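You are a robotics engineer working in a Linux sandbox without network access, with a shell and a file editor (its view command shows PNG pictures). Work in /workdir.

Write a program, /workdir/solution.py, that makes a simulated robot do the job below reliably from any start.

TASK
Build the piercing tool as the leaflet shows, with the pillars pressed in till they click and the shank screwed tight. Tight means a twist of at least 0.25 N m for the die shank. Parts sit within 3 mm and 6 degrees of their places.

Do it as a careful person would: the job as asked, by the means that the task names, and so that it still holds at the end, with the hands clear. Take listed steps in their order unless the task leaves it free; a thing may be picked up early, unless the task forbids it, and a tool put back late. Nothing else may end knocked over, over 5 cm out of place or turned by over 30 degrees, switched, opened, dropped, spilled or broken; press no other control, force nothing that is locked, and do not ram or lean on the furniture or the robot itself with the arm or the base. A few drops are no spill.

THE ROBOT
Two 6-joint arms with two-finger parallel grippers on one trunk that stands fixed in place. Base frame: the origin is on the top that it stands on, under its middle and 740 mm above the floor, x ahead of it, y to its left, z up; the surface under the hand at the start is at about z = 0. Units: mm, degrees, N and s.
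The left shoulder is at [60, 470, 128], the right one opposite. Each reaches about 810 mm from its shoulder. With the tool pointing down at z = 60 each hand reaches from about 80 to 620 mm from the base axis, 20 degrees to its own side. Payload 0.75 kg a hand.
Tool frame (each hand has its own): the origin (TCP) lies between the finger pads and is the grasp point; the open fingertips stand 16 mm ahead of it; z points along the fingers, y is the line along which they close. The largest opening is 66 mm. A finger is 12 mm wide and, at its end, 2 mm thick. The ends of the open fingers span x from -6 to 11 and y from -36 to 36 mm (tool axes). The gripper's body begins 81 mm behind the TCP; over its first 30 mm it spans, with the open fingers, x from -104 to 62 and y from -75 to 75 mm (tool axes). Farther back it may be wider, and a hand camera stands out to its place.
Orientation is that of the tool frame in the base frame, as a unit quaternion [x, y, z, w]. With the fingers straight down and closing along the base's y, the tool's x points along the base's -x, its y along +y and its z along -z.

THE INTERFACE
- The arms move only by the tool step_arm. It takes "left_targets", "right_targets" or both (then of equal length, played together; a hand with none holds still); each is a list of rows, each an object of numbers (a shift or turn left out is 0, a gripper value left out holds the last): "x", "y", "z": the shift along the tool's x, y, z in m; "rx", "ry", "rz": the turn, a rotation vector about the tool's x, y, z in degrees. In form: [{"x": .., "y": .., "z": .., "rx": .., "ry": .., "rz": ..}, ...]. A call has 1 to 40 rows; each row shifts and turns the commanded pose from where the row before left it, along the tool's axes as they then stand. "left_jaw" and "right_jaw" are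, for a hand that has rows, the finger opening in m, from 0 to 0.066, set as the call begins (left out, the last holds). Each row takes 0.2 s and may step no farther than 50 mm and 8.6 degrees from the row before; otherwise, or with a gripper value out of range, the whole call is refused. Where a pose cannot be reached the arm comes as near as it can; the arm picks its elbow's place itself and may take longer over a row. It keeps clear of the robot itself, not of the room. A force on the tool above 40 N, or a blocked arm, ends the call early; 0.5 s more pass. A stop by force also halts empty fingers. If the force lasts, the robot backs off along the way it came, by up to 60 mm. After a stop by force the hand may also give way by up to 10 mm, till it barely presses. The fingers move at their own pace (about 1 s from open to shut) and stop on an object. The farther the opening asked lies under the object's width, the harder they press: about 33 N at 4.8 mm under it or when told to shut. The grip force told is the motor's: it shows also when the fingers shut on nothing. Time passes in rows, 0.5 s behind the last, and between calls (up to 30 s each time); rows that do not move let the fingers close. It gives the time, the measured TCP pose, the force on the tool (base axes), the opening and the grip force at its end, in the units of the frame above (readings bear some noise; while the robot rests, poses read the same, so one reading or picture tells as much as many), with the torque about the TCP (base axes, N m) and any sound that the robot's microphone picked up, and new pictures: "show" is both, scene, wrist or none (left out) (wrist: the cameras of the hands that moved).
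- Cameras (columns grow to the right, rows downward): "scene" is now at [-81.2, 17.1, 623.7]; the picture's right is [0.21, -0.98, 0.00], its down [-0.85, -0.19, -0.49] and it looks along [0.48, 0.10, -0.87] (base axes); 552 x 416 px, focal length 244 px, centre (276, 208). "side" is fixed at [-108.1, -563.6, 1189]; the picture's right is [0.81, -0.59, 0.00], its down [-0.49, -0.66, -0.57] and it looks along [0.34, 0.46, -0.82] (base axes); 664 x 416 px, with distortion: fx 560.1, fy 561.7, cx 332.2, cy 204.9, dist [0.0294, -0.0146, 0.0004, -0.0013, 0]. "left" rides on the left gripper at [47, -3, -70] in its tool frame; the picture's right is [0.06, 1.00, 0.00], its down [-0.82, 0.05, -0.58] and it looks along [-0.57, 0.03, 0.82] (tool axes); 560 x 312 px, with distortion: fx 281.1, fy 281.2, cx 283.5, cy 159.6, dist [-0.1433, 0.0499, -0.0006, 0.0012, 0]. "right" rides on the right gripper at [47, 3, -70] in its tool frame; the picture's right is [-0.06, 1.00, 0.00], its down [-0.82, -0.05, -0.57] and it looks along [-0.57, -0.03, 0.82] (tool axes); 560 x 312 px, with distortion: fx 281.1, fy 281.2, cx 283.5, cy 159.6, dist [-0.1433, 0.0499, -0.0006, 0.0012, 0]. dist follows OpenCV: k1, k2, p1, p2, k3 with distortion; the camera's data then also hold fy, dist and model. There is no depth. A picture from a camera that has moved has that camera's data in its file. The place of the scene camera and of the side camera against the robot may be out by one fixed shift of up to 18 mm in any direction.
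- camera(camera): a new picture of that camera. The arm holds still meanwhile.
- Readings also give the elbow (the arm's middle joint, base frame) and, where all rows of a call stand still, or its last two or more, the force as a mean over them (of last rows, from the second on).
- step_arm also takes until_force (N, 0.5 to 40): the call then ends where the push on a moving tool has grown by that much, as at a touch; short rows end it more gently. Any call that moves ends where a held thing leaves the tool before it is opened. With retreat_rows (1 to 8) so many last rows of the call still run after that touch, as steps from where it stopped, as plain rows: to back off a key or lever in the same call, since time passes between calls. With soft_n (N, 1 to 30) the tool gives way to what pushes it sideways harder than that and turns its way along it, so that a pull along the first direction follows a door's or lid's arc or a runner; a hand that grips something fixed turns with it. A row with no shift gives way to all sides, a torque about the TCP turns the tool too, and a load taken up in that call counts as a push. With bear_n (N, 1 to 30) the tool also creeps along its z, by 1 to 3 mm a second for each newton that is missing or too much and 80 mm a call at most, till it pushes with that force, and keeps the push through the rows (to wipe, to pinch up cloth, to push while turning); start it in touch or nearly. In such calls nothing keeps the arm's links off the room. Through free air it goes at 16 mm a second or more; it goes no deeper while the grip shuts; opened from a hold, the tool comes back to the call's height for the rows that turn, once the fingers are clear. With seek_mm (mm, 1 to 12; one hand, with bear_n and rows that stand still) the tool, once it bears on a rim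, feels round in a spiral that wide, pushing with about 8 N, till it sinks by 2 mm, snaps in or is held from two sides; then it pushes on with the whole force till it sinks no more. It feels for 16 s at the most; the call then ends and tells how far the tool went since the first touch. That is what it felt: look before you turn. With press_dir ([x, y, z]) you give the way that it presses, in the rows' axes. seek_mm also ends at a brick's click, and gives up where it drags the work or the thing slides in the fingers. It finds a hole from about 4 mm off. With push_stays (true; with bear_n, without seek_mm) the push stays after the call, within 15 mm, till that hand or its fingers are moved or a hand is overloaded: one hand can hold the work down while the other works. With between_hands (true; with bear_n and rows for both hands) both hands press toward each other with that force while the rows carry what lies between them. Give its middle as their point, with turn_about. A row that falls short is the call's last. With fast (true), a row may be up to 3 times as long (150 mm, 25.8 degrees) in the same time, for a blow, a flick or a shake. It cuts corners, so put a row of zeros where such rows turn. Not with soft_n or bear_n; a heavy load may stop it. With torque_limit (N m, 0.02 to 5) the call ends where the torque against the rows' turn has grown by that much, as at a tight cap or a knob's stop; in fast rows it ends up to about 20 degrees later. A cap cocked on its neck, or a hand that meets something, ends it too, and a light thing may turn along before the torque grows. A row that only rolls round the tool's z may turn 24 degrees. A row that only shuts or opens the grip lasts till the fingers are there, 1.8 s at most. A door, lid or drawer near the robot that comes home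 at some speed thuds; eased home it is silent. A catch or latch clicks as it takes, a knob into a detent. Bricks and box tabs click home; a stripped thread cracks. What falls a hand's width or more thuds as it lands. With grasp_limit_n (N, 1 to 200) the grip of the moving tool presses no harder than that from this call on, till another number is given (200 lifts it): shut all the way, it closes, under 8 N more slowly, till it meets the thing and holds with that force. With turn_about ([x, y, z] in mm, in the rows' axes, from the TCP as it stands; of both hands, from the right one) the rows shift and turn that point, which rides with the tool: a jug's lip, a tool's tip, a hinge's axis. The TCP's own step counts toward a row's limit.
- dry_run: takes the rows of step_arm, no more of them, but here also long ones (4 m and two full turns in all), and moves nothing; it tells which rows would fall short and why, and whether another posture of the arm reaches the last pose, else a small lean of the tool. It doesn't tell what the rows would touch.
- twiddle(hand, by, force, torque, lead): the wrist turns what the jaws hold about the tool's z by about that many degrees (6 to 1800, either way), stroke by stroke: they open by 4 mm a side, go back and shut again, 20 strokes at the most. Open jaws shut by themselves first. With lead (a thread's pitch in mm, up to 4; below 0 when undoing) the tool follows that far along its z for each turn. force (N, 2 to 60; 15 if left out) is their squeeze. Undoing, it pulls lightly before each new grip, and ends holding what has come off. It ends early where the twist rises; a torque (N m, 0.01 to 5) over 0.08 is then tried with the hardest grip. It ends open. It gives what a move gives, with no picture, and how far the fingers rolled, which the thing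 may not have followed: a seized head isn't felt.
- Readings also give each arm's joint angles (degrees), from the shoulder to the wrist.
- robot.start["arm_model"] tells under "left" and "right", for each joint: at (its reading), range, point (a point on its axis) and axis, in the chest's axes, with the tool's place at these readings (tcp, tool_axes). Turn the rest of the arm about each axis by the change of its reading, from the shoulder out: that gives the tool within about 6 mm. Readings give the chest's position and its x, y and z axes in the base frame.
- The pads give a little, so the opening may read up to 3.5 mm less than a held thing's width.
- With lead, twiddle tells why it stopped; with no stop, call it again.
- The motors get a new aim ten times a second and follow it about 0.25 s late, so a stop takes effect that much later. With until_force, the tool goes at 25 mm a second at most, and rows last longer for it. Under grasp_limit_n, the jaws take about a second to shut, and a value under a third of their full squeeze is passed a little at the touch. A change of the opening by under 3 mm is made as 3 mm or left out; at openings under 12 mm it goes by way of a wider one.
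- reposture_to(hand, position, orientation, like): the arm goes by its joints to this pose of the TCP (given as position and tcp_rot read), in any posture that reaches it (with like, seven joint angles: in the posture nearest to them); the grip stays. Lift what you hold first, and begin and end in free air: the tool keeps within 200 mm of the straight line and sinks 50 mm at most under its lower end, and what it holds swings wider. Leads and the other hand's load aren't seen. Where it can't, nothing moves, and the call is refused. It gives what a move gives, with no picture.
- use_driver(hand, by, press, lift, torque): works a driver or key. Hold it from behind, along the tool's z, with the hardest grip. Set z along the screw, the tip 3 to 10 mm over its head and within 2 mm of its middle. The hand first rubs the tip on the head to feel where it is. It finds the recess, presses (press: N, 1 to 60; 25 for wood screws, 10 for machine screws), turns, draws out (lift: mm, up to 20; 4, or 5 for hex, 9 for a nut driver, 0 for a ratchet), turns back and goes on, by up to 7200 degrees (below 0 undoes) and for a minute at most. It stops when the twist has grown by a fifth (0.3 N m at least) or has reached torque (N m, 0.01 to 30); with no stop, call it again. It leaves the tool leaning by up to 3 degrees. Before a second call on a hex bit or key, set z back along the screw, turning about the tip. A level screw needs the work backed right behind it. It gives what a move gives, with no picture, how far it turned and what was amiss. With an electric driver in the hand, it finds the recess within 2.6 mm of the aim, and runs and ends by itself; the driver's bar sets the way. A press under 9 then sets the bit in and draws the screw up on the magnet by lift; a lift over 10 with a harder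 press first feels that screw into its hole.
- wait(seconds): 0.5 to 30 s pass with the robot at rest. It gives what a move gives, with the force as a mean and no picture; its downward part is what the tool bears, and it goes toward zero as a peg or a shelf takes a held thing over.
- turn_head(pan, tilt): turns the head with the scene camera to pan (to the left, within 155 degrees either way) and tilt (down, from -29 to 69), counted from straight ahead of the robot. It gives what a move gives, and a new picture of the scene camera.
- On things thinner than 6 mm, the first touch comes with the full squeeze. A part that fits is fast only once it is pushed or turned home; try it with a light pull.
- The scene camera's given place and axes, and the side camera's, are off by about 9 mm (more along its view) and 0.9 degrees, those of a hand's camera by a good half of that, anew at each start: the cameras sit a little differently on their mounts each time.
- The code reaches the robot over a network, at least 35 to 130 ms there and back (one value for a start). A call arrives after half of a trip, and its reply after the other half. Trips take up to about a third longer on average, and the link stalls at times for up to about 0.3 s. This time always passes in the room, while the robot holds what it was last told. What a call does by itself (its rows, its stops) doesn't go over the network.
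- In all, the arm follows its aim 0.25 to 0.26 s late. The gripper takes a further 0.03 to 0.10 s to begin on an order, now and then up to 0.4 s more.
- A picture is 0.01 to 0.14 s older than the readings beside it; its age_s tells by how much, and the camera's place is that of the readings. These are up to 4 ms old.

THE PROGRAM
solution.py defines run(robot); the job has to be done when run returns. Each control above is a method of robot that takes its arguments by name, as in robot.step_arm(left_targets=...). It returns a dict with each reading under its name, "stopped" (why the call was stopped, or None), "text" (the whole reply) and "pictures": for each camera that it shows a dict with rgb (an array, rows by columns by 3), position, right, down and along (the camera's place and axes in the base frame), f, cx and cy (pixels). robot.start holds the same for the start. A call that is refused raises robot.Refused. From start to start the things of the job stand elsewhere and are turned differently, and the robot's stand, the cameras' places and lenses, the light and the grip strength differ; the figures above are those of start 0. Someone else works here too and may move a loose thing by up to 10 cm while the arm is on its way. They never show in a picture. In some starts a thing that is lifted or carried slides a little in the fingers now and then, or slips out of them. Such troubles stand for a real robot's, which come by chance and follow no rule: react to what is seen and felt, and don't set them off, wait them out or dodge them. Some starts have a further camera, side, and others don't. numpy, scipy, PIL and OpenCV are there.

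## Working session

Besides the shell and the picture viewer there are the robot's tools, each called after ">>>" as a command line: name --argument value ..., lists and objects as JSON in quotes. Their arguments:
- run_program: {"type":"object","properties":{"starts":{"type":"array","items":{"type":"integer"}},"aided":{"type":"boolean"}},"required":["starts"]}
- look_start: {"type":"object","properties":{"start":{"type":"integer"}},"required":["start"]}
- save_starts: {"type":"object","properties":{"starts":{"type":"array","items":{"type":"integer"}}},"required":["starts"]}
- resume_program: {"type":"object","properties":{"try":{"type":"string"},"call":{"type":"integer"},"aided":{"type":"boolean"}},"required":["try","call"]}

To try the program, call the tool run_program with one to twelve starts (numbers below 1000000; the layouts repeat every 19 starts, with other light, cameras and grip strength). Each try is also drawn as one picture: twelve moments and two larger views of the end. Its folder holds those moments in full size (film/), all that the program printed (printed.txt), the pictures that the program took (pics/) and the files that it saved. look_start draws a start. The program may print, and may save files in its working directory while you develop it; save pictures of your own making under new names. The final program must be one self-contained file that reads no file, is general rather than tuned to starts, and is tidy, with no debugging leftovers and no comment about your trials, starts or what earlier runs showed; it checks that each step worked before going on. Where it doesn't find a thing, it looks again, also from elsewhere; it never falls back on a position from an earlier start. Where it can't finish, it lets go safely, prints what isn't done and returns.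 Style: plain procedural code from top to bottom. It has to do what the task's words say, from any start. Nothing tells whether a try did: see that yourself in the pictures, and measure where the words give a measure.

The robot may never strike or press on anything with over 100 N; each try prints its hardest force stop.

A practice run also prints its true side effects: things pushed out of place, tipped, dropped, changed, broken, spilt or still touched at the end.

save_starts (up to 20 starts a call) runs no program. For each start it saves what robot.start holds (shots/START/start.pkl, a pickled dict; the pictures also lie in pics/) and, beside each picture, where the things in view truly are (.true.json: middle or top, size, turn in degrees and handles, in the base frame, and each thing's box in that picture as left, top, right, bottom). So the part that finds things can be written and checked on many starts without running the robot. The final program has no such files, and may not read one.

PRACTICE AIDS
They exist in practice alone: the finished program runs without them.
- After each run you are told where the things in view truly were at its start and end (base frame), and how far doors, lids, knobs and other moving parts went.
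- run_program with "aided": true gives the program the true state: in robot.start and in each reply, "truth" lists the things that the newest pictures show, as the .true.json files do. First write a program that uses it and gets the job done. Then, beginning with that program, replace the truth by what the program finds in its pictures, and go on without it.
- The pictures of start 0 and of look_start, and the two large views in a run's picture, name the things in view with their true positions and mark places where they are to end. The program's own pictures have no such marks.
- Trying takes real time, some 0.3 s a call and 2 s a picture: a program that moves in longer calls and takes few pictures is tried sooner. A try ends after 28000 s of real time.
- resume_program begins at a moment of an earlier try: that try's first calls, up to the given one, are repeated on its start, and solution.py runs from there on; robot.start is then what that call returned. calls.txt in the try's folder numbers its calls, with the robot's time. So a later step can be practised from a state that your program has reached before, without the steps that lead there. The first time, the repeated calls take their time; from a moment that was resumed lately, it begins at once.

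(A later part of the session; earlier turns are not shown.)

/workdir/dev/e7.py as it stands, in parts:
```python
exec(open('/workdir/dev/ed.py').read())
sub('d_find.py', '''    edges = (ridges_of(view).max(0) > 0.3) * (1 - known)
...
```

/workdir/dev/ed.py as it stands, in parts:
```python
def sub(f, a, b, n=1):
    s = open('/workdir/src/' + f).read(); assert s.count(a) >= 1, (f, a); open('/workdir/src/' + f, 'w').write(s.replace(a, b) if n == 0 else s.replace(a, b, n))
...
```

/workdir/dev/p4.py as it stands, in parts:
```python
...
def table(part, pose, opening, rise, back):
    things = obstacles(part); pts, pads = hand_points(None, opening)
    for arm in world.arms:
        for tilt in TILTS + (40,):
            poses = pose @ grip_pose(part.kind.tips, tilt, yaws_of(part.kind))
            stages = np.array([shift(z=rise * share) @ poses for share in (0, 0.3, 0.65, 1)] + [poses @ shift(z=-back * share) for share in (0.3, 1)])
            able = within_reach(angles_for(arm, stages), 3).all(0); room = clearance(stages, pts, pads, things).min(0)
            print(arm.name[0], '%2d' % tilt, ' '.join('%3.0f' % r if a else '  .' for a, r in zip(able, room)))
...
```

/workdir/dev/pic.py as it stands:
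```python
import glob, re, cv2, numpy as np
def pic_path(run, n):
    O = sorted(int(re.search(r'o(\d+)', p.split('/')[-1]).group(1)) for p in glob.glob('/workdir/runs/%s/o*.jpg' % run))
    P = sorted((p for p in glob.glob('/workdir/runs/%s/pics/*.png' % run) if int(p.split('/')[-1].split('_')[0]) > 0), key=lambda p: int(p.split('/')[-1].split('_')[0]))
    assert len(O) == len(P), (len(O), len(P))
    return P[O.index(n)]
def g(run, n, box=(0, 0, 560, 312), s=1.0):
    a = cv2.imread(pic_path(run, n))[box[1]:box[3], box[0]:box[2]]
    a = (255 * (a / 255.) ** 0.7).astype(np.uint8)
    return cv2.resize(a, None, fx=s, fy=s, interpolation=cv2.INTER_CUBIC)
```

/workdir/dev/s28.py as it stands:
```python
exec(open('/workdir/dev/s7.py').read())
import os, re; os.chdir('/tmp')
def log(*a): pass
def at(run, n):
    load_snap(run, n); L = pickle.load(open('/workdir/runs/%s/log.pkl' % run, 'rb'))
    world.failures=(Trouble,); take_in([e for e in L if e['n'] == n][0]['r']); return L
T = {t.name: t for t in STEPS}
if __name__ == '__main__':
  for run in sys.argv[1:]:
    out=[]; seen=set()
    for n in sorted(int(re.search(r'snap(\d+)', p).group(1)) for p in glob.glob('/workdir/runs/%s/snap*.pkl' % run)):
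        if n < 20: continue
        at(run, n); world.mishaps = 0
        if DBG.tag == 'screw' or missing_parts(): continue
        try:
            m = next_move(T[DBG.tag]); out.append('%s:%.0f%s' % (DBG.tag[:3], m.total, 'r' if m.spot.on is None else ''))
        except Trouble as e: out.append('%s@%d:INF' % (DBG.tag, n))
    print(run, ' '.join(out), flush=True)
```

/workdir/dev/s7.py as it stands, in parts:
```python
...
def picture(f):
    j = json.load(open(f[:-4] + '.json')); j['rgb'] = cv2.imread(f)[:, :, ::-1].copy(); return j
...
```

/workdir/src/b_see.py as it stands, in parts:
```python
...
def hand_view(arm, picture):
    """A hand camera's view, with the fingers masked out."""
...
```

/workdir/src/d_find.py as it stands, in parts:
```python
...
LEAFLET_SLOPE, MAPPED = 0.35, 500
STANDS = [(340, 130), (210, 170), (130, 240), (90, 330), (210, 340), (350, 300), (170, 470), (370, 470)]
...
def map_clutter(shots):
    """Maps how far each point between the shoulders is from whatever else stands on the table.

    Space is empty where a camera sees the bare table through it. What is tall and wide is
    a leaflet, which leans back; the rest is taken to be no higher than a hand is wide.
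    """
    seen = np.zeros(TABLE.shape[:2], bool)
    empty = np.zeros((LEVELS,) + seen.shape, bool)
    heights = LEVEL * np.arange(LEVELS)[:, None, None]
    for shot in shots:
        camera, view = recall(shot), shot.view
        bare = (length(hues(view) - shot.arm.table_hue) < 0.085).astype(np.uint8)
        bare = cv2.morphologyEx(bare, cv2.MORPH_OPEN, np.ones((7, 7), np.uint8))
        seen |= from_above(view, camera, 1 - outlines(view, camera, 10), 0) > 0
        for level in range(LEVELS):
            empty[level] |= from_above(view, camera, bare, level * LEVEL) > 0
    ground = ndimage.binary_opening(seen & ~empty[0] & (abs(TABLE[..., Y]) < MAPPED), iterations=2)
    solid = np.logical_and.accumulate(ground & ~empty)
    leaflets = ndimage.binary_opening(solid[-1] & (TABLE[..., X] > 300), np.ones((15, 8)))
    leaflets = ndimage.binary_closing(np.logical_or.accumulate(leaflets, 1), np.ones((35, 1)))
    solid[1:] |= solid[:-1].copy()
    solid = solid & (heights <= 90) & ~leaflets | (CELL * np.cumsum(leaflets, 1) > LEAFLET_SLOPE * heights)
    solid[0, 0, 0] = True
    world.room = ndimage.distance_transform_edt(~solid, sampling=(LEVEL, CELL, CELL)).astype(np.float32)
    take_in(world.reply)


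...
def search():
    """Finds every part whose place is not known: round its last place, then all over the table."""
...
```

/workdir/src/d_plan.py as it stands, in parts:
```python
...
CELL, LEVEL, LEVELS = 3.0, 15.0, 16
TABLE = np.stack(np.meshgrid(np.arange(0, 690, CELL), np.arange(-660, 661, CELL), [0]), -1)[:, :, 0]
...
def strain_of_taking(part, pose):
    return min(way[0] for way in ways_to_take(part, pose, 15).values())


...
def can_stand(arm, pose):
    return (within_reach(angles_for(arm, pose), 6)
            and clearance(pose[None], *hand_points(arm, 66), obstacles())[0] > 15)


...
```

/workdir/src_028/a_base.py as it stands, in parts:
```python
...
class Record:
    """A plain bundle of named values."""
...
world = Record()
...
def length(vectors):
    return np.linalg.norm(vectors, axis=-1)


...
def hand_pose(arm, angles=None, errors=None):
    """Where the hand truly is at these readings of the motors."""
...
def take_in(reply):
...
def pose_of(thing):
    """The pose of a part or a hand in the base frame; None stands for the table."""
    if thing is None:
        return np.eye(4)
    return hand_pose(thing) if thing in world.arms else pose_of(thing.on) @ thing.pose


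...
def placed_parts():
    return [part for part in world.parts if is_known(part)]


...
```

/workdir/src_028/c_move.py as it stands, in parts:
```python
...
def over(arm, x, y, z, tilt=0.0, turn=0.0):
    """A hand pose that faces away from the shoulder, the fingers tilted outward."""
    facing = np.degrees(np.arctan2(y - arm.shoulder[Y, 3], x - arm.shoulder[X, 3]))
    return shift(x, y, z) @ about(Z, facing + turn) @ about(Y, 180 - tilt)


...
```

```bash
cd /workdir; cat src/f_job.py src/t1.py src/z_dbg.py; cat dev/build.sh
```

```text
# ---------------------------------------------------------------- the job

def step(name, places, guide, seat, mouth, clear=0.0, drop=0.0, most=18, spread=0.0):
    """Heights are those of the part's foot: `mouth` where it meets its guide, `seat` at home.

    `clear` is the height of anything taller that it has to pass. Where the fingers cannot
    follow all the way, they let go `drop` above the seat. It may be pressed with `most` N,
    the fingers `spread` apart.
    """
    return Record(name=name, places=places, guide=guide, seat=seat, mouth=mouth,
                  clear=max(clear, mouth), drop=drop, most=most, spread=spread)


def twins(x, y):
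    return [(x, y), (-x, -y)]


STEPS = [step('dowel', twins(32, 12), 'shoe', 10, 24),
         step('block', [(0, 0)], 'shoe', 24, 60, most=26),
         step('button', twins(15, 0), 'block', 24, 40, drop=2, most=26, spread=6.5),
         step('bridge', [(0, 0)], 'shoe', 40, 52, most=26),
         step('pillar', twins(64, 0), 'shoe', 4, 24, drop=3, most=34),
         step('spring', twins(64, 0), 'shoe', 24, 104, spread=23),
         step('bush', twins(64, 0), 'shoe', 64, 104, spread=21.3),
         step('plate', [(0, 0)], 'shoe', 69, 87, clear=104, most=30),
         step('punch', twins(15, 0), 'plate', 51, 81, drop=2),
         step('shank', [(0, 0)], 'plate', 89, 103, drop=6.5)]
SEATS = {task.name: task.seat for task in STEPS}


def home_for(task, place):
    """The frame at table level under a place of the tool, which rides with the part that guides."""
    guide = named(task.guide)[0]
    flipped = pose_of(guide)[:3, X] @ pose_of(world.shoe)[:3, X] < 0
    return Record(on=guide, place=place, pose=about(Z, 180 * flipped) @ shift(*place, -SEATS.get(guide.name, 0)))


def open_places(task):
    return [place for place in task.places if all(part.place != place for part in named(task.name))]


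def way_out(task, part):
    """How far a part has to be lifted to be free."""
    if on_tool(part):
        return max(15, task.clear + 12 - pose_of(part)[Z, 3])
    return 26 if part.on is world.rack else 15


def next_move(task):
    """The first move of the best way to share the loose parts out among the open places."""
    parts = [part for part in named(task.name) if part.place is None]
    parts = [part for part in parts if on_tool(part)] or parts
    low = task.seat + task.drop
    moves = [[plan_move(part, way_out(task, part), Record(on=home_for(task, place), pose=shift(z=low)),
                        task.clear + 12 - low) for part in parts] for place in open_places(task)]
    shares = [[row[(first + number) % len(parts)] for number, row in enumerate(moves)]
              for first in range(len(parts))]
    share = min(shares, key=lambda share: sum(min(move.total, 100) for move in share))
    move = min(share, key=lambda move: move.total)
    if move.total == np.inf:
        raise Trouble(f'no hand can take the {task.name} to its place')
    return move


def look_at_tool(arm):
    look_in_hand(arm)
    if world.shoe.fit is not None and not any(is_good(part.fit) for part in placed_parts() if on_tool(part)):
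        world.shoe.misses = MISSES
        raise Trouble('the die shoe does not show where it was')


def rest_on(part, home, pose, doubt, slant):
    """Notes that a part is on its guide, within `doubt` of the height of this pose."""
    put(part, home.on, home.pose @ pose, [0.4, 0.4, doubt, slant, slant, 0.5])


def release(arm, task, spot):
    """Lets go of a part on its guide, where it may yet sink to its seat."""
    part, height = arm.held, foot_of(arm.held, spot)[Z]
    fall = max(height - task.seat, 0) if part.name != 'shank' else 0
    let_go(arm, spot.on.on)
    rest_on(part, spot.on, spot.pose @ shift(z=max(height - fall / 2, task.seat)), 1.2 + fall / 3, 2.5)
    leave(arm, part)


def is_seated(task, part, home, slack=1.8):
    foot, slant = foot_of(part, home), lean(inverse(pose_of(home)) @ pose_of(part))
    high = foot[Z] - task.seat + length(part.kind.end) * np.radians(slant)
    return length(foot[:2]) < 2.4 and slant < 4.5 and -2.5 < high < slack


def reconsider(task, part, home, shots):
    """Keeps what the pictures bear out best: the part as believed, at its seat, or higher on its guide."""
    before, options = beliefs(), []
    turn = about(Z, 180 * round(heading(inverse(pose_of(home)) @ pose_of(part)) / 180))
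    span = task.mouth - task.seat
    for guess in (None, (0, 0.6, 0.8), (span / 4, span / 4, 2), (3 * span / 4, span / 4, 2)):
        believe(*before)
        if guess is not None:
            rest_on(part, home, turn @ shift(z=task.seat + guess[0]), *guess[1:])
            matches(part, shots[::-1])
        fits = matches(part, shots)
        options.append((agreement(fits), any(map(is_good, fits)), beliefs()))
        log('  guess', guess, options[-1][:2], foot_of(part, home), lean(pose_of(part)))
    _, seen, best = max(options, key=lambda option: option[0])
    believe(*best)
    take_in(world.reply)
    if not seen:
        lose(part)


def check_on_guide(arm, task, part, home):
    """Finds out how far a part has gone down its guide, and returns its height."""
    shots, seen = inspect(arm, part)
    if seen < 2 or len(shots) > 2 or not is_seated(task, part, home):
        reconsider(task, part, home, shots)
    part.misses = 0
    log('seat', part.name, foot_of(part, home), true_on_shoe(part))
    return foot_of(part, home)[Z]


def make_sure(arm, task, part, home):
    """Checks that a part sits, and presses it home if it does not or if it has yet to click."""
    clicked = part.name != 'pillar' or 'snap' in world.sounds and 'pop' not in world.sounds
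    lowest, idle = np.inf, 0
    while True:
        height = check_on_guide(arm, task, part, home)
        idle += height > lowest - 0.5
        lowest = min(lowest, height)
        if clicked and is_seated(task, part, home, 1.1 if part.kind.round and not idle else 1.8):
            return
        if idle == 2 or height > task.mouth + (2 if part.name == 'plate' else -3):
            raise Trouble(f'the {part.name} does not sit')
        arm = press(part, pose_of(home)[Z, 3] + task.seat, task.most, task.spread)
        log('pressed', world.sounds)
        clicked = clicked or 'snap' in world.sounds


def insert(arm, task, spot):
    if task.name == 'plate':
        set_on(arm, spot, task.mouth, task.seat)
    else:
        thread(arm, spot, task.mouth)
        log('threaded')
        if task.name == 'punch':
            pass_through(arm, spot, spot.on.on, named('bridge')[0])
        else:
            lower(arm, spot, task.seat + task.drop)
    release(arm, task, spot)


def fit(arm, task, spot):
    """Puts the held part in its place. Should it leave the fingers over its guide, it is sought there."""
    part, home = arm.held, spot.on
    travel(arm, holding_at(part, spot, z=task.clear + 14))
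    look_at_tool(arm)
    world.sounds.clear()
    try:
        insert(arm, task, spot)
    except Trouble:
        if part.pose is not None:
            raise
        rest_on(part, home, spot.pose @ shift(z=task.seat + task.drop), 3, 2.5)
        free_hand(arm, task)
    if part.name == 'shank':
        check_on_guide(arm, task, part, home)
    else:
        make_sure(arm, task, part, home)
        part.place = home.place


def screw_down(task, part):
    home = home_for(task, task.places[0])
    snapshot('screw')
    try:
        arm = screw(part, home.on, task.seat - SEATS[task.guide])
    finally:
        if part.pose is None:
            rest_on(part, home, shift(z=task.seat + 3), 3, 1)
    check_on_guide(arm, task, part, home)
    if not is_seated(task, part, home):
        raise Trouble('the shank does not sit')
    part.place = home.place


def advance(task):
    """Takes one part to an open place, or else to where the other hand can go on with it."""
    move = next_move(task)
    arm, part, rise = move.arm, move.part, way_out(task, move.part)
    log('====', task.name, arm.name, '%.0f' % (180 - lean(move.grip)), '%.1f' % move.cost, 'relay' if move.spot.on is None else '', 't', world.reply['time'])
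    pick(arm, part, move.grip)
    lift(arm, rise)
    if move.spot.on is None:
        set_down(arm, Record(on=None, pose=move.spot.pose @ about(Z, move.turn)))
    else:
        fit(arm, task, Record(on=move.spot.on, pose=about(Z, move.turn), swing=move.swing))


def take_stock():
    """Looks closely at loose parts that have failed to show, and searches for those that are gone."""
    for part in world.parts:
        if is_known(part) and part.misses >= MISSES and part.place is None:
            log('DOUBT', part.name)
            if not inspect(nearer_arm(pose_of(part)[:3, 3]), part)[1]:
                forget(part)
    search()


def succeeds(action, *arguments):
    try:
        action(*arguments)
    except world.failures as trouble:
        log('FAILED', action.__name__, trouble)
        return False
    return True


def free_hand(arm, task):
    """Stands what the hand holds on the table; what is on its guide, it leaves there."""
    part = arm.held
    if part is not None:
        foot = (inverse(pose_of(world.shoe)) @ pose_of(part))[:3, 3]
        over_tool = (abs(foot[:2]) < world.shoe.kind.solids[0].half).all()
        if not (over_tool and foot[Z] < task.mouth - 4):
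            succeeds(lift, arm, max(10, over_tool * (task.clear + 12 - foot[Z])))
            for _ in range(2):
                if arm.held is not None:
                    succeeds(put_aside, arm)
        if arm.held is not None:
            let_go(arm, world.shoe if over_tool else None)
            loosen(part, [1, 1, 4, 3, 3, 1])
            part.misses = MISSES
    if hand_pose(arm)[Z, 3] < 150:
        relax(arm, min(66, arm.opening + 8), 4)
        succeeds(back_off, arm, 40)


def fill_place(task):
    """Goes on with a step of the leaflet till one more part sits, and clears up after each mishap."""
    world.mishaps, places = 0, open_places(task)
    while open_places(task) == places:
        try:
            snapshot(task.name)
            take_stock()
            shank = named('shank')[0]
            fallen = [part for part in named(task.name) if part.kind.lying]
            flat = [part for part in named(task.name) if part.on is None and not part.kind.round]
            if fallen:
                stand_up(fallen[0])
            elif flat and strain_of_taking(flat[0], pose_of(flat[0])) > AWKWARD + world.mishaps:
                drag(flat[0])
            elif on_tool(shank) and pose_of(shank)[Z, 3] < task.mouth - 3:
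                screw_down(task, shank)
            else:
                advance(task)
        except world.failures as trouble:
            log('TROUBLE', trouble)
            for arm in world.arms:
                free_hand(arm, task)
            world.mishaps += 1
            if world.mishaps > 6:
                raise


def get_ready():
    for arm in world.arms:
        arm.camera = find_fingers(arm, world.robot.start['pictures'][arm.name])
        take_aim(arm)
    for arm in world.arms:
        park(arm)


def run(robot):
    set_up(robot)
    try:
        get_ready()
        for task in STEPS:
            while open_places(task):
                fill_place(task)
    except world.failures as trouble:
        left = [task.name for task in STEPS if open_places(task)]
        print(f'Stopped because {trouble}. Not fitted: {", ".join(left)}.')
    for arm in world.arms:
        try:
            park(arm)
        except world.failures as trouble:
            print(f'Not parked: {trouble}.')
_run, _set_up, _get_ready, _find, _forget = run, set_up, get_ready, find, forget
_candidates = candidates
def candidates(part, shots, near=None):
    c = _candidates(part, shots, near)
    if part.last_seen is not None: log('CAND', part.name, len(shots), len(c), [('L' if o.shape.lying else 'U', o.place[:2].tolist(), round(float(o.score), 2)) for o in c[:5]], truth_of(part.name))
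    return c
def find(part, shots, near=None):
    _find(part, shots, near); log('FIND', part.name, len(shots), None if part.pose is None else (part.kind.lying, part.pose[:2, 3].round(0), heading(part.pose).round()))
def forget(part):
    log('FORGET', part.name, pose_of(part)[:3, 3].round(0), truth_of(part.name)); _forget(part)
def set_up(robot):
    if not restore(robot): _set_up(robot)
def get_ready():
    if world.robot.start['time'] == 0: _get_ready()
def run(robot):
    try: _run(Spy(robot)); log('END', world.reply['time'])
    finally: dump()


# ================================================================ development only
import pickle, time
np.set_printoptions(suppress=True, precision=2, linewidth=200)
NAMES = {'die shoe':'shoe','die block':'block','stripper bridge':'bridge','punch plate':'plate','dowel pin':'dowel','die button':'button','die spring':'spring','pillar bush':'bush','piercing punch':'punch','die shank':'shank','guide pillar':'pillar'}
def truth_poses(truth):
    out = [(NAMES[t['name']], shift(*t['centre'][:2], t['foot_top_z'][0]) @ about(Z, t['yaw'])) for t in truth]
    d = [t for t in truth if t['name'] == 'dowel pin']
    T = shift(*np.mean([t['centre'][:2] for t in d], 0), 0) @ about(Z, d[0]['yaw'] + 90)
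    return out + [('rack', T), ('pillar', T @ shift(48, -23, 6))]
def from_truth(truth, noise=0.0, doubt=2.0):
    rng = np.random.default_rng(1)
    for name, T in truth_poses(truth):
        part = [p for p in world.parts if p.name == name and (p.pose is None or p.on is not None)][0]
        T = T @ twist(noise * rng.standard_normal(6) * [1, 1, 0, 0, 0, 1])
        if name in ('dowel', 'pillar'): put(part, None, T, [doubt, doubt, 0.2, 1, 1, 0.1])
        else: put(part, None, T, [doubt, doubt, 0.05, 0.03, 0.03, 0.1 if part.kind.round else doubt])
def overlay(arm, view, zoom=2):
    im = cv2.resize((255 * (np.clip(view.image[:, :, ::-1] - 12, 0, 255) / 255.) ** 0.7).astype(np.uint8), None, fx=zoom, fy=zoom, interpolation=cv2.INTER_CUBIC)
    m = cv2.resize(view.free, None, fx=zoom, fy=zoom, interpolation=cv2.INTER_NEAREST)
    cv2.drawContours(im, cv2.findContours(m, cv2.RETR_LIST, cv2.CHAIN_APPROX_NONE)[0], -1, (120, 60, 0), 1)
    into = inverse(hand_pose(arm) @ arm.camera)
    P = [(p, into @ pose_of(p)) for p in placed_parts()]
    for p, T in P:
        e = visible_edges(view, p.kind, T, [(o.kind, U) for o, U in P if o is not p])
        if not len(e): continue
        u = project(view, carry(T, e[:, :3]))
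        for q in u: cv2.circle(im, tuple((((q + .5) * zoom - .5) * 8).round().astype(int)), 8, (0, 0, 255) if is_good(p.fit) else (255, 0, 255), -1, cv2.LINE_AA, 3)
        if p.fit is not None: cv2.putText(im, '%.2f' % p.fit.share, tuple((u.max(0) * zoom).astype(int)), 0, 0.4, (255, 255, 0))
    return im
def fits():
    return ' '.join('%s:%.2f/%.1f/%.1f' % (p.name, p.fit.share, p.fit.spread, p.fit.surprise) for p in placed_parts() if p.fit is not None)

DBG = Record(log=[], n=0, truth=None)
def log(*a):
    with open('log.txt', 'a') as f: print(' '.join(' '.join(map(str, a)).split()).replace('[ ', '[').replace(' ]', ']'), file=f)
def see_truth(r):
    if r.get('truth'): DBG.truth = r['truth']
    for t in r.get('truth') or []:
        if t['name'] == 'die shoe':
            T = shift(*t['centre'][:2]) @ about(Z, t['yaw'])
            if getattr(DBG, 'shoe', None) is not None and length(T[:2, 3] - DBG.shoe[:2, 3]) > 1.5: log('SHOE MOVED', T[:2, 3] - DBG.shoe[:2, 3])
            DBG.shoe = T
class Spy:
    def __init__(self, robot): self.robot = robot; self.start = robot.start; self.Refused = robot.Refused; see_truth(robot.start); pickle.dump(robot.start, open('start.pkl', 'wb'))
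    def __getattr__(self, name):
        def call(**kw):
            r = getattr(self.robot, name)(**kw); DBG.n += 1
            if r['time'] > 2900: log('TIME CAP'); raise RuntimeError('time cap')
            see_truth(r)
            extra = {k: v for k, v in r.items() if not any(k.startswith(p) for p in ('left_', 'right_', 'chest', 'head pan', 'left joints', 'right joints')) and k not in ('time', 'text', 'pictures', 'truth', 'stops so far') and not k.startswith('stopped in') and v}
            if extra: log('   !', DBG.n, name, extra)
            DBG.log.append(dict(n=DBG.n, call=name, kw=kw, r={k: v for k, v in r.items() if k != 'pictures'}))
            return r
        return call
class _P(pickle.Pickler):
    def persistent_id(self, o): return 'R' if o is Record else None
class _U(pickle.Unpickler):
    def persistent_load(self, o): return Record
def snapshot(tag=''):
    log('SNAP', DBG.n, tag); DBG.tag = tag
    if world.room is not None and getattr(DBG, 'room', None) is not world.room: DBG.room = world.room; np.savez_compressed('room.npz', room=world.room.astype(np.float16))
    with open('snap%d.pkl' % DBG.n, 'wb') as f: _P(f).dump(({k: v for k, v in world.__dict__.items() if k not in ('robot', 'reply', 'room', 'failures')}, DBG.n, DBG.truth, getattr(DBG, 'shoe', None), tag))
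def load_snap(d, n):
    w, DBG.n, DBG.truth, DBG.shoe, DBG.tag = _U(open('/workdir/runs/%s/snap%s.pkl' % (d, n), 'rb')).load()
    world.mishaps = 0; world.__dict__.update(w)
    if DBG.n > 10: world.room = np.load('/workdir/runs/%s/room.npz' % d)['room'].astype(np.float32)
    for p in world.parts: p.kind = (FALLEN if getattr(p.kind, 'lying', False) else KINDS)[p.name]
    for a in world.arms: a.width = getattr(a, 'width', 0)
def restore(robot):
    if robot.start['time'] == 0: return False
    for line in open('/workdir/dev/resume.txt'):
        d, n = line.split()
        t = [float(l.split()[1]) for l in open('/workdir/runs/%s/calls.txt' % d) if l.split()[0] == n][0]
        if abs(t - robot.start['time']) < 0.11: break
    else: raise RuntimeError('no snapshot')
    load_snap(d, n); world.robot = robot; world.failures = (Trouble, robot.Refused); take_in(robot.start)
    return True
def on_shoe(part): return inverse(pose_of(world.shoe)) @ pose_of(part)
def true_on_shoe(part):
    """true foot place on the shoe (x, y, z), tilt, yaw of the nearest thing of that name"""
    c = carry(pose_of(part), [(0, 0, part.kind.height / 2)])[0]
    T = [t for t in DBG.truth or [] if NAMES.get(t['name']) == part.name]
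    if not T or getattr(DBG, 'shoe', None) is None or not is_known(world.shoe): return '?'
    t = min(T, key=lambda t: length(np.array(t['centre']) - c))
    if length(np.array(t['centre']) - c) > 25: return '?'
    S = inverse(DBG.shoe); e = carry(inverse(pose_of(world.shoe)), [c])[0]
    return 'err %s z %.0f tilt %.0f/%.1f' % ((e - carry(S, [t['centre']])[0]).round(1), t['foot_top_z'][0], t['tilt'], lean(pose_of(part))) + ('' if part.kind.round else ' yaw %.1f/%.1f' % ((t['yaw'] - heading(DBG.shoe) + 90) % 180 - 90, (heading(on_shoe(part)) + 90) % 180 - 90))
_drive = drive
def drive(arm, path, jaw=None, rest=1, push=None, shake=0.0, **options):
    a0 = arm.angles; done = _drive(arm, path, jaw, rest, push, shake, **options)
    T = hand_pose(arm); R = about(Z, arm.angles[0])[:3, :3]; miss = (T[:3, 3] - hand_pose(arm, path[-1])[:3, 3]) @ R
    DBG.log[-1].update(arm=arm.name, q0=a0, goal=path[-1], path=np.array(path), q=arm.angles, aim=arm.aim, push=push, load=arm.load, held=arm.held and arm.held.name)
    more = ''
    if arm.held and is_known(world.shoe) and length(on_shoe(arm.held)[:2, 3]) < 72: more = 'foot %s %s' % (on_shoe(arm.held)[:3, 3].round(1), true_on_shoe(arm.held))
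    log('  ', DBG.n, arm.name[0], 'n%d' % len(path), '' if more else T[:3, 3].round(0), 'miss', miss.round(1), 'F', (arm.force @ R).round(0), 'Mz %.2f' % arm.torque[Z] if getattr(DBG, 'tag', '') == 'screw' else '', 'w', arm.opening, '' if push is None else 'push %.1f' % push, more)
    return done
_study = study
def study(arm, view):
    b = hand_pose(arm); _study(arm, view)
    log('  ', DBG.n, 'LOOK', arm.name[0], between(b, hand_pose(arm)).round(1), true_on_shoe(arm.held) if arm.held else '', fits())
    im = overlay(arm, view, 1.5); cv2.putText(im, '%d %s' % (DBG.n, getattr(DBG, 'tag', '')), (5, 455), 0, 0.7, (0, 255, 255), 2)
    cv2.imwrite('o%04d.jpg' % DBG.n, im)
def truth_of(name):
    return [(t['centre'], t['foot_top_z'], t['tilt'], t['yaw']) for t in DBG.truth or [] if NAMES.get(t['name']) == name]
def dump(): pickle.dump(DBG.log, open('log.pkl', 'wb'))
#!/bin/bash
# usage: build.sh files...   (names in src without .py)
cd /workdir/src; for f in "$@"; do cat $f.py; done > /workdir/solution.py; python -m py_compile /workdir/solution.py
```

```bash
cd /workdir; cat dev/s7.py dev/s31.py dev/s32.py; ls dev; ls runs | tail -30; ls runs/029_start143 | head -20
```

```text
"""offline re-search from a snapshot: shots(run, snap, calls)"""
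import sys, json, glob, pickle, time
exec(''.join(open('/workdir/src/%s.py' % f).read() for f in 'a_base b_see c_move d_plan d_find e_hands f_job z_dbg'.split()))
exec(open('/workdir/dev/pic.py').read())
def picture(f):
    j = json.load(open(f[:-4] + '.json')); j['rgb'] = cv2.imread(f)[:, :, ::-1].copy(); return j
def shots_of(run, snap, last):
    load_snap(run, snap); L = pickle.load(open('/workdir/runs/%s/log.pkl' % run, 'rb')); out = []
    for e in L:
        if snap < e['n'] <= last and e['kw'].get('show'):
            take_in(e['r']); f = pic_path(run, e['n']); arm = world.arms['right' in f.split('/')[-1]]
            view = hand_view(arm, picture(f)); _study(arm, view); out.append(Record(arm=arm, view=view, angles=arm.angles, n=e['n'])); DBG.truth = e['r'].get('truth')
    return out
def show(part, shots, name):
    ims = []
    for s in shots:
        recall(s); match(s.arm, s.view, [part]); ims.append(overlay(s.arm, s.view, 1.25))
    while len(ims) % 2: ims.append(0 * ims[0])
    cv2.imwrite('/workdir/v/%s.png' % name, np.vstack([np.hstack(ims[i:i + 2]) for i in range(0, len(ims), 2)]))
exec(open('/workdir/dev/s7.py').read())
import os; os.chdir('/tmp')
def log(*a): pass
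run, snap, last = sys.argv[1], int(sys.argv[2]), int(sys.argv[3])
shots = shots_of(run, snap, last); part = missing_parts()[0]; t = time.time()
c = candidates(part, shots); print(len(shots), len(c), '%.0fs' % (time.time() - t), truth_of(part.name))
for o in c[:8]: print('L' if o.shape.lying else 'U', o.place, o.shot.n, '%.2f %.2f' % (o.strength, o.score))
ims = []
for s in shots[:6]:
    cam = recall(s); m = strange_edges(s.view, cam) * outlines(s.view, cam, 2); im = np.clip(s.view.image[:, :, ::-1], 0, 255).astype(np.uint8); im[m > 0, 2] = 255; ims.append(im)
while len(ims) % 2: ims.append(0 * ims[0])
cv2.imwrite('/workdir/v/m1.png', np.vstack([np.hstack(ims[i:i + 2]) for i in range(0, len(ims), 2)]))
exec(open('/workdir/dev/s28.py').read().split("if __name__")[0])
run='029_start143'
n = min(int(re.search(r'snap(\d+)', p).group(1)) for p in glob.glob('/workdir/runs/%s/snap*.pkl' % run))
L = at(run, n); e = [e for e in L if e['n'] == 150][0]; arm = world.arms[1]
P = hand_pose(arm, e['path']); pts, pads = hand_points(None, 66)
print(np.c_[P[:, :3, 3], lean(P), heading(P), clearance(P, pts, pads, obstacles()), e['path']].round(0))
print([e for e in L if e['n'] == 149][0]['r']['text'][:600])
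R = world.room; im = np.zeros(R.shape[1:] + (3,), np.uint8); H = ((R == 0) * (np.arange(LEVELS)[:, None, None] + 1)).max(0)
im[:] = cv2.applyColorMap((H * 15).astype(np.uint8), cv2.COLORMAP_JET); im[H == 0] = 255
im = cv2.resize(im, None, fx=2, fy=2, interpolation=0)
for p in P[:, :3, 3]: cv2.circle(im, (int(p[0] / 1.5), int((p[1] + 660) / 1.5)), 2, (0, 0, 0), -1)
cv2.imwrite('/workdir/v/m1.png', np.ascontiguousarray(im.transpose(1, 0, 2)[::-1, ::-1]))
build.sh
e1.py
e2.py
e3.py
e4.py
e5.py
e6.py
e7.py
ed.py
ev.sh
f1.py
f2.py
geo.py
h1.py
h2.py
h3.py
h4.py
h5.py
h6.py
h7.py
held
kin.py
lg.sh
lib0.py
m1.pkl
m1.py
m2.pkl
m2.py
m3.py
mont.py
p1.py
p2.py
p3.py
p4.py
pic.py
plot.py
q1.py
q2.py
q3.py
q4.py
q5.py
replay.py
s1.py
s2.py
s20.py
s21.py
s22.py
s23.py
s24.py
s25.py
s26.pkl
s26.py
s27.py
s28.py
s29.py
s3.py
s30.py
s31.py
s32.py
s4.py
s5.py
s6.py
s7.py
s8.py
seq.py
sum.py
t.py
tilts.py
vis0.py
y1.py
026_start119
026_start120
026_start121
026_start122
026_start123
026_start124
026_start125
026_start126
026_start127
026_start128
026_start129
026_start130
027_start0
028_start131
028_start132
028_start133
028_start134
028_start135
028_start136
028_start137
028_start138
028_start139
028_start140
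028_start141
028_start142
029_start143
029_start144
029_start145
029_start146
sol020.py
calls.txt
film
film.png
log.pkl
log.txt
o0006.jpg
o0008.jpg
o0010.jpg
o0012.jpg
o0014.jpg
o0016.jpg
o0018.jpg
o0020.jpg
o0023.jpg
o0025.jpg
o0027.jpg
o0029.jpg
o0031.jpg
o0033.jpg
o0035.jpg
```

```bash
cd /workdir; cat dev/s28.py dev/pic.py; ls shots | head -40; python - <<'E'
import cv2, glob, numpy as np
ims=[]
for s in range(19):
    f=glob.glob('shots/%d/pics/*side.png'%s)
    print(s, f)
E
```

```text
exec(open('/workdir/dev/s7.py').read())
import os, re; os.chdir('/tmp')
def log(*a): pass
def at(run, n):
    load_snap(run, n); L = pickle.load(open('/workdir/runs/%s/log.pkl' % run, 'rb'))
    world.failures=(Trouble,); take_in([e for e in L if e['n'] == n][0]['r']); return L
T = {t.name: t for t in STEPS}
if __name__ == '__main__':
  for run in sys.argv[1:]:
    out=[]; seen=set()
    for n in sorted(int(re.search(r'snap(\d+)', p).group(1)) for p in glob.glob('/workdir/runs/%s/snap*.pkl' % run)):
        if n < 20: continue
        at(run, n); world.mishaps = 0
        if DBG.tag == 'screw' or missing_parts(): continue
        try:
            m = next_move(T[DBG.tag]); out.append('%s:%.0f%s' % (DBG.tag[:3], m.total, 'r' if m.spot.on is None else ''))
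        except Trouble as e: out.append('%s@%d:INF' % (DBG.tag, n))
    print(run, ' '.join(out), flush=True)
import glob, re, cv2, numpy as np
def pic_path(run, n):
    O = sorted(int(re.search(r'o(\d+)', p.split('/')[-1]).group(1)) for p in glob.glob('/workdir/runs/%s/o*.jpg' % run))
    P = sorted((p for p in glob.glob('/workdir/runs/%s/pics/*.png' % run) if int(p.split('/')[-1].split('_')[0]) > 0), key=lambda p: int(p.split('/')[-1].split('_')[0]))
    assert len(O) == len(P), (len(O), len(P))
    return P[O.index(n)]
def g(run, n, box=(0, 0, 560, 312), s=1.0):
    a = cv2.imread(pic_path(run, n))[box[1]:box[3], box[0]:box[2]]
    a = (255 * (a / 255.) ** 0.7).astype(np.uint8)
    return cv2.resize(a, None, fx=s, fy=s, interpolation=cv2.INTER_CUBIC)
0
1
10
11
12
13
14
15
16
17
18
2
3
4
5
6
7
8
9
0 ['shots/0/pics/000_side.png']
1 ['shots/1/pics/000_side.png']
2 ['shots/2/pics/000_side.png']
3 ['shots/3/pics/000_side.png']
4 ['shots/4/pics/000_side.png']
5 ['shots/5/pics/000_side.png']
6 ['shots/6/pics/000_side.png']
7 ['shots/7/pics/000_side.png']
8 ['shots/8/pics/000_side.png']
9 ['shots/9/pics/000_side.png']
10 ['shots/10/pics/000_side.png']
11 ['shots/11/pics/000_side.png']
12 ['shots/12/pics/000_side.png']
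13 ['shots/13/pics/000_side.png']
14 ['shots/14/pics/000_side.png']
15 ['shots/15/pics/000_side.png']
16 ['shots/16/pics/000_side.png']
17 ['shots/17/pics/000_side.png']
18 ['shots/18/pics/000_side.png']
```

```bash
cd /workdir; python - <<'E'
import cv2, glob, numpy as np
ims=[]
for s in range(19):
    a=cv2.imread('shots/%d/pics/000_side.png'%s)
    a=cv2.resize(a,None,fx=0.72,fy=0.72,interpolation=cv2.INTER_AREA); cv2.putText(a,str(s),(5,20),0,0.7,(0,255,255),2); ims.append(a)
ims.append(0*a)
cv2.imwrite('v/m1.png',np.vstack([np.hstack(ims[i:i+4]) for i in range(0,20,4)]))
E
```

```text
(no output)
```

View /workdir/v/m1.png

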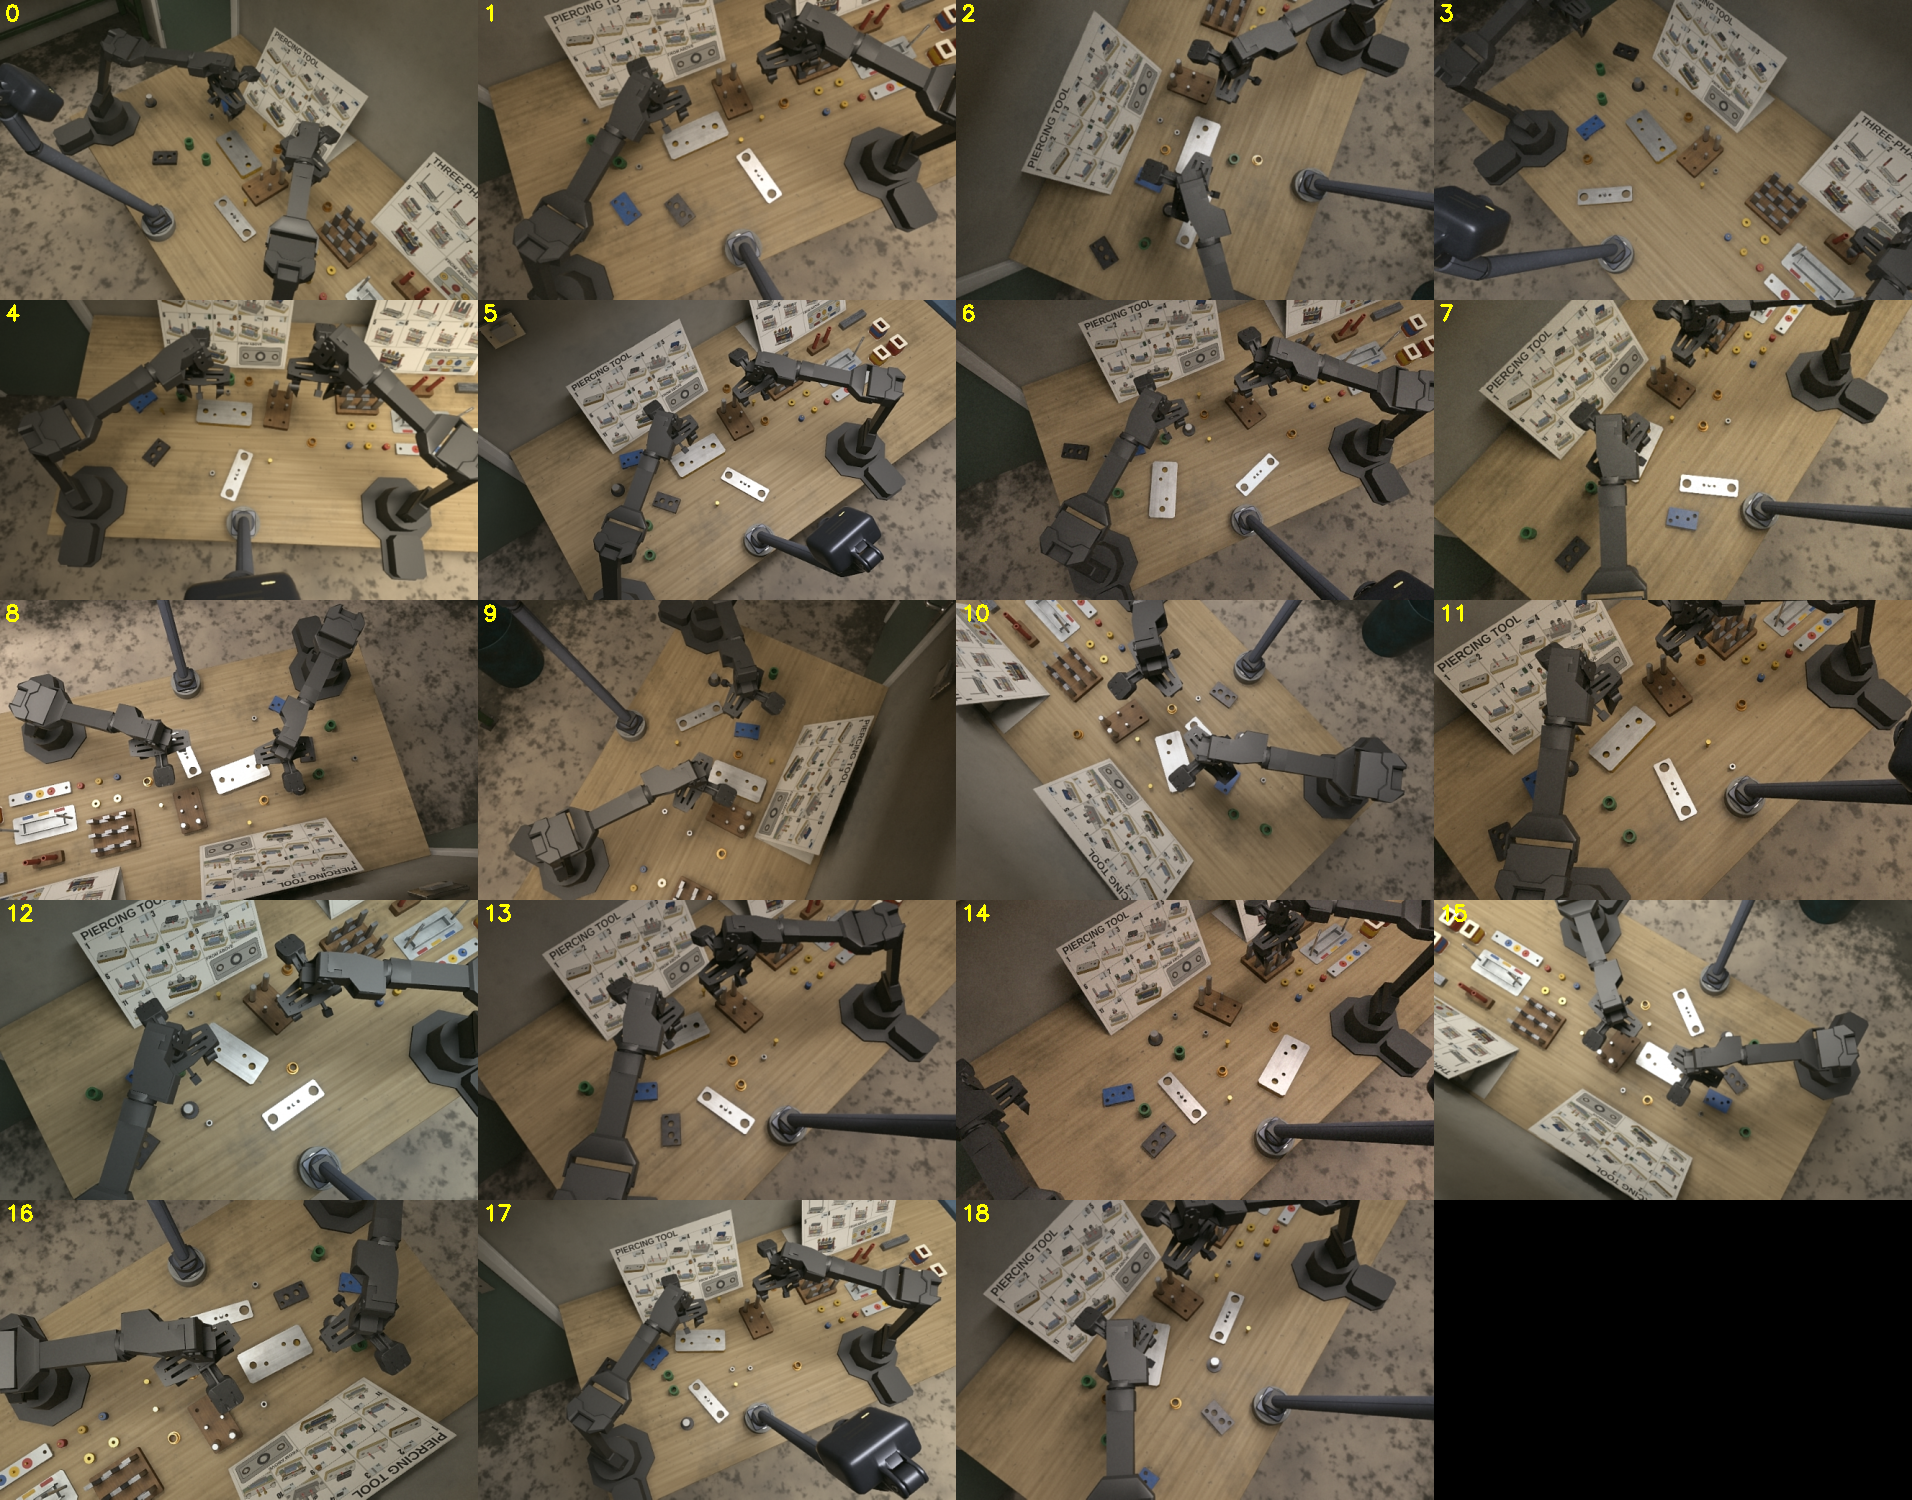

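```bash
cd /workdir; cp -r src src_029; python - <<'E'
exec(open('dev/ed.py').read())
sub('d_find', '''    """Maps how far each point between the shoulders is from whatever else stands on the table.

    Space is empty where a camera sees the bare table through it. What is tall and wide is
    a leaflet, which leans back; the rest is taken to be no higher than a hand is wide.
    """''', '''    """Maps how far each point is from whatever else stands on the table.

    Space is empty where a camera sees the bare table through it. What is tall and wide is
    a leaflet, which leans back; the rest is taken to be no higher than a hand is wide.
    Beyond the shoulders, away from the parts, all that has not been seen through is taken as full.
    """''')
sub('d_find', '''    ground = ndimage.binary_opening(seen & ~empty[0] & (abs(TABLE[..., Y]) < MAPPED), iterations=2)
    solid = np.logical_and.accumulate(ground & ~empty)
    leaflets = ndimage.binary_opening(solid[-1] & (TABLE[..., X] > 300), np.ones((15, 8)))
''', '''    inside = abs(TABLE[..., Y]) < MAPPED
    away = np.all([length(TABLE - pose_of(part)[:3, 3]) > 150 for part in placed_parts()], 0)
    ground = ndimage.binary_opening(np.where(inside, seen, away) & ~empty[0], iterations=2)
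    solid = np.logical_and.accumulate(ground & ~empty)
    leaflets = ndimage.binary_opening(solid[-1] & inside & (TABLE[..., X] > 300), np.ones((15, 8)))
''')
sub('d_find', '''    solid = solid & (heights <= 90) & ~leaflets | (CELL * np.cumsum(leaflets, 1) > LEAFLET_SLOPE * heights)
''', '''    solid &= (heights <= np.where(inside, 90, 150)) & ~leaflets
    solid |= CELL * np.cumsum(leaflets, 1) > LEAFLET_SLOPE * heights
''')
E
cat > dev/s33.py <<'E'
exec(open('/workdir/dev/s28.py').read().split("if __name__")[0])
ims=[]
for run in sys.argv[1:]:
    ns = sorted(int(re.search(r'snap(\d+)', p).group(1)) for p in glob.glob('/workdir/runs/%s/snap*.pkl' % run))
    n = [k for k in ns if k > 20][0]
    L = at(run, n); shots = []
    last = world.reply
    for e in L:
        if e['kw'].get('show') and len(shots) < 16 and e['n'] < 45:
            take_in(e['r']); f = pic_path(run, e['n']); arm = world.arms['right' in f.split('/')[-1]]
            if hand_pose(arm)[Z,3] > 190: shots.append(Record(arm=arm, view=hand_view(arm, picture(f)), angles=arm.angles))
    take_in(last)
    map_clutter(shots)
    R = world.room; H = ((R == 0) * (np.arange(LEVELS)[:, None, None] + 1)).max(0)
    im = cv2.applyColorMap((H * 15).astype(np.uint8), cv2.COLORMAP_JET); im[H == 0] = 255
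    for p in placed_parts():
        q = pose_of(p)[:3, 3]; cv2.circle(im, (int(q[0] / 3), int((q[1] + 660) / 3)), 3, (0, 0, 0), -1)
    im = np.ascontiguousarray(im.transpose(1, 0, 2)[::-1, ::-1]); cv2.putText(im, run[-3:], (200, 220), 0, 0.5, (0, 0, 255)); ims.append(im)
    ok = [int(can_stand(arm, over(arm, x, y * arm.side, h, -12, t))) for h, t in ((200,0),(190,20),(160,-20)) for arm in world.arms for x, y in STANDS]
    far = [(p.name, pose_of(p)[:2,3].round(0).tolist(), round(strain_of_taking(p, pose_of(p)),1)) for p in placed_parts() if abs(pose_of(p)[Y,3]) > 380]
    print(run, len(shots), ''.join(map(str, ok)), far, flush=True)
while len(ims) % 3: ims.append(0*ims[0])
cv2.imwrite('/workdir/v/m1.png', np.vstack([np.hstack(ims[i:i+3]) for i in range(0, len(ims), 3)]))
E
cat dev/ed.py; python dev/s33.py 028_start13{1,2,3,5,6,7,8,9} 028_start14{0,1,2} 026_start125
```

```text
def sub(f, a, b, n=1):
    s = open('/workdir/src/' + f).read(); assert s.count(a) >= 1, (f, a); open('/workdir/src/' + f, 'w').write(s.replace(a, b) if n == 0 else s.replace(a, b, n))
def cut(f, a, b, new):
    """replace from the start of a up to (not including) b; b None = end"""
    s = open('/workdir/src/' + f).read(); i = s.index(a); j = len(s) if b is None else s.index(b, i + 1)
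    open('/workdir/src/' + f, 'w').write(s[:i] + new + s[j:])
028_start131 16 111111111111111111111111111111111111111111111111 [('block', [372.0, 435.0], np.float64(1.1))]
028_start132 16 111111111111111111111111111111111111111111111111 []
028_start133 16 111111111111111111111111111111111111111111111111 [('shank', [220.0, 468.0], np.float64(3.8))]
028_start135 16 111111111111111111111111111111111111111111111111 [('block', [498.0, 418.0], np.float64(1.0))]
028_start136 16 111111111111111111111111111111111111111111111111 [('block', [509.0, 521.0], np.float64(1.3)), ('shank', [439.0, 382.0], np.float64(2.0)), ('spring', [310.0, 423.0], np.float64(0.2)), ('spring', [388.0, 520.0], np.float64(0.2))]
028_start137 16 111111111111111111111111111111111111111111111111 [('shank', [376.0, 450.0], np.float64(2.0))]
028_start138 16 111111111111111111111111111111111111111111111111 []
028_start139 16 111111111111111111111111111111111111111111111111 [('block', [440.0, 433.0], np.float64(1.3))]
028_start140 16 111111111111111111111111111111111111111111111111 [('block', [345.0, 392.0], np.float64(1.3)), ('spring', [474.0, 421.0], np.float64(0.2))]
028_start141 16 111111111111111111111111111111111111111111111111 [('spring', [263.0, 445.0], np.float64(0.9)), ('button', [391.0, 494.0], np.float64(0.2))]
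028_start142 16 111111111111111111111111111111111111111111111111 [('block', [193.0, 397.0], np.float64(inf)), ('spring', [351.0, 404.0], np.float64(0.2))]
026_start125 16 111111111111111111111111111111111111111111111111 [('block', [324.0, 519.0], np.float64(1.0)), ('button', [319.0, 441.0], np.float64(0.2))]Traceback (most recent call last):
  File "<stdin>", line 2, in <module>
  File "<string>", line 2, in sub
FileNotFoundError: [Errno 2] No such file or directory: '/workdir/src/d_find'
```

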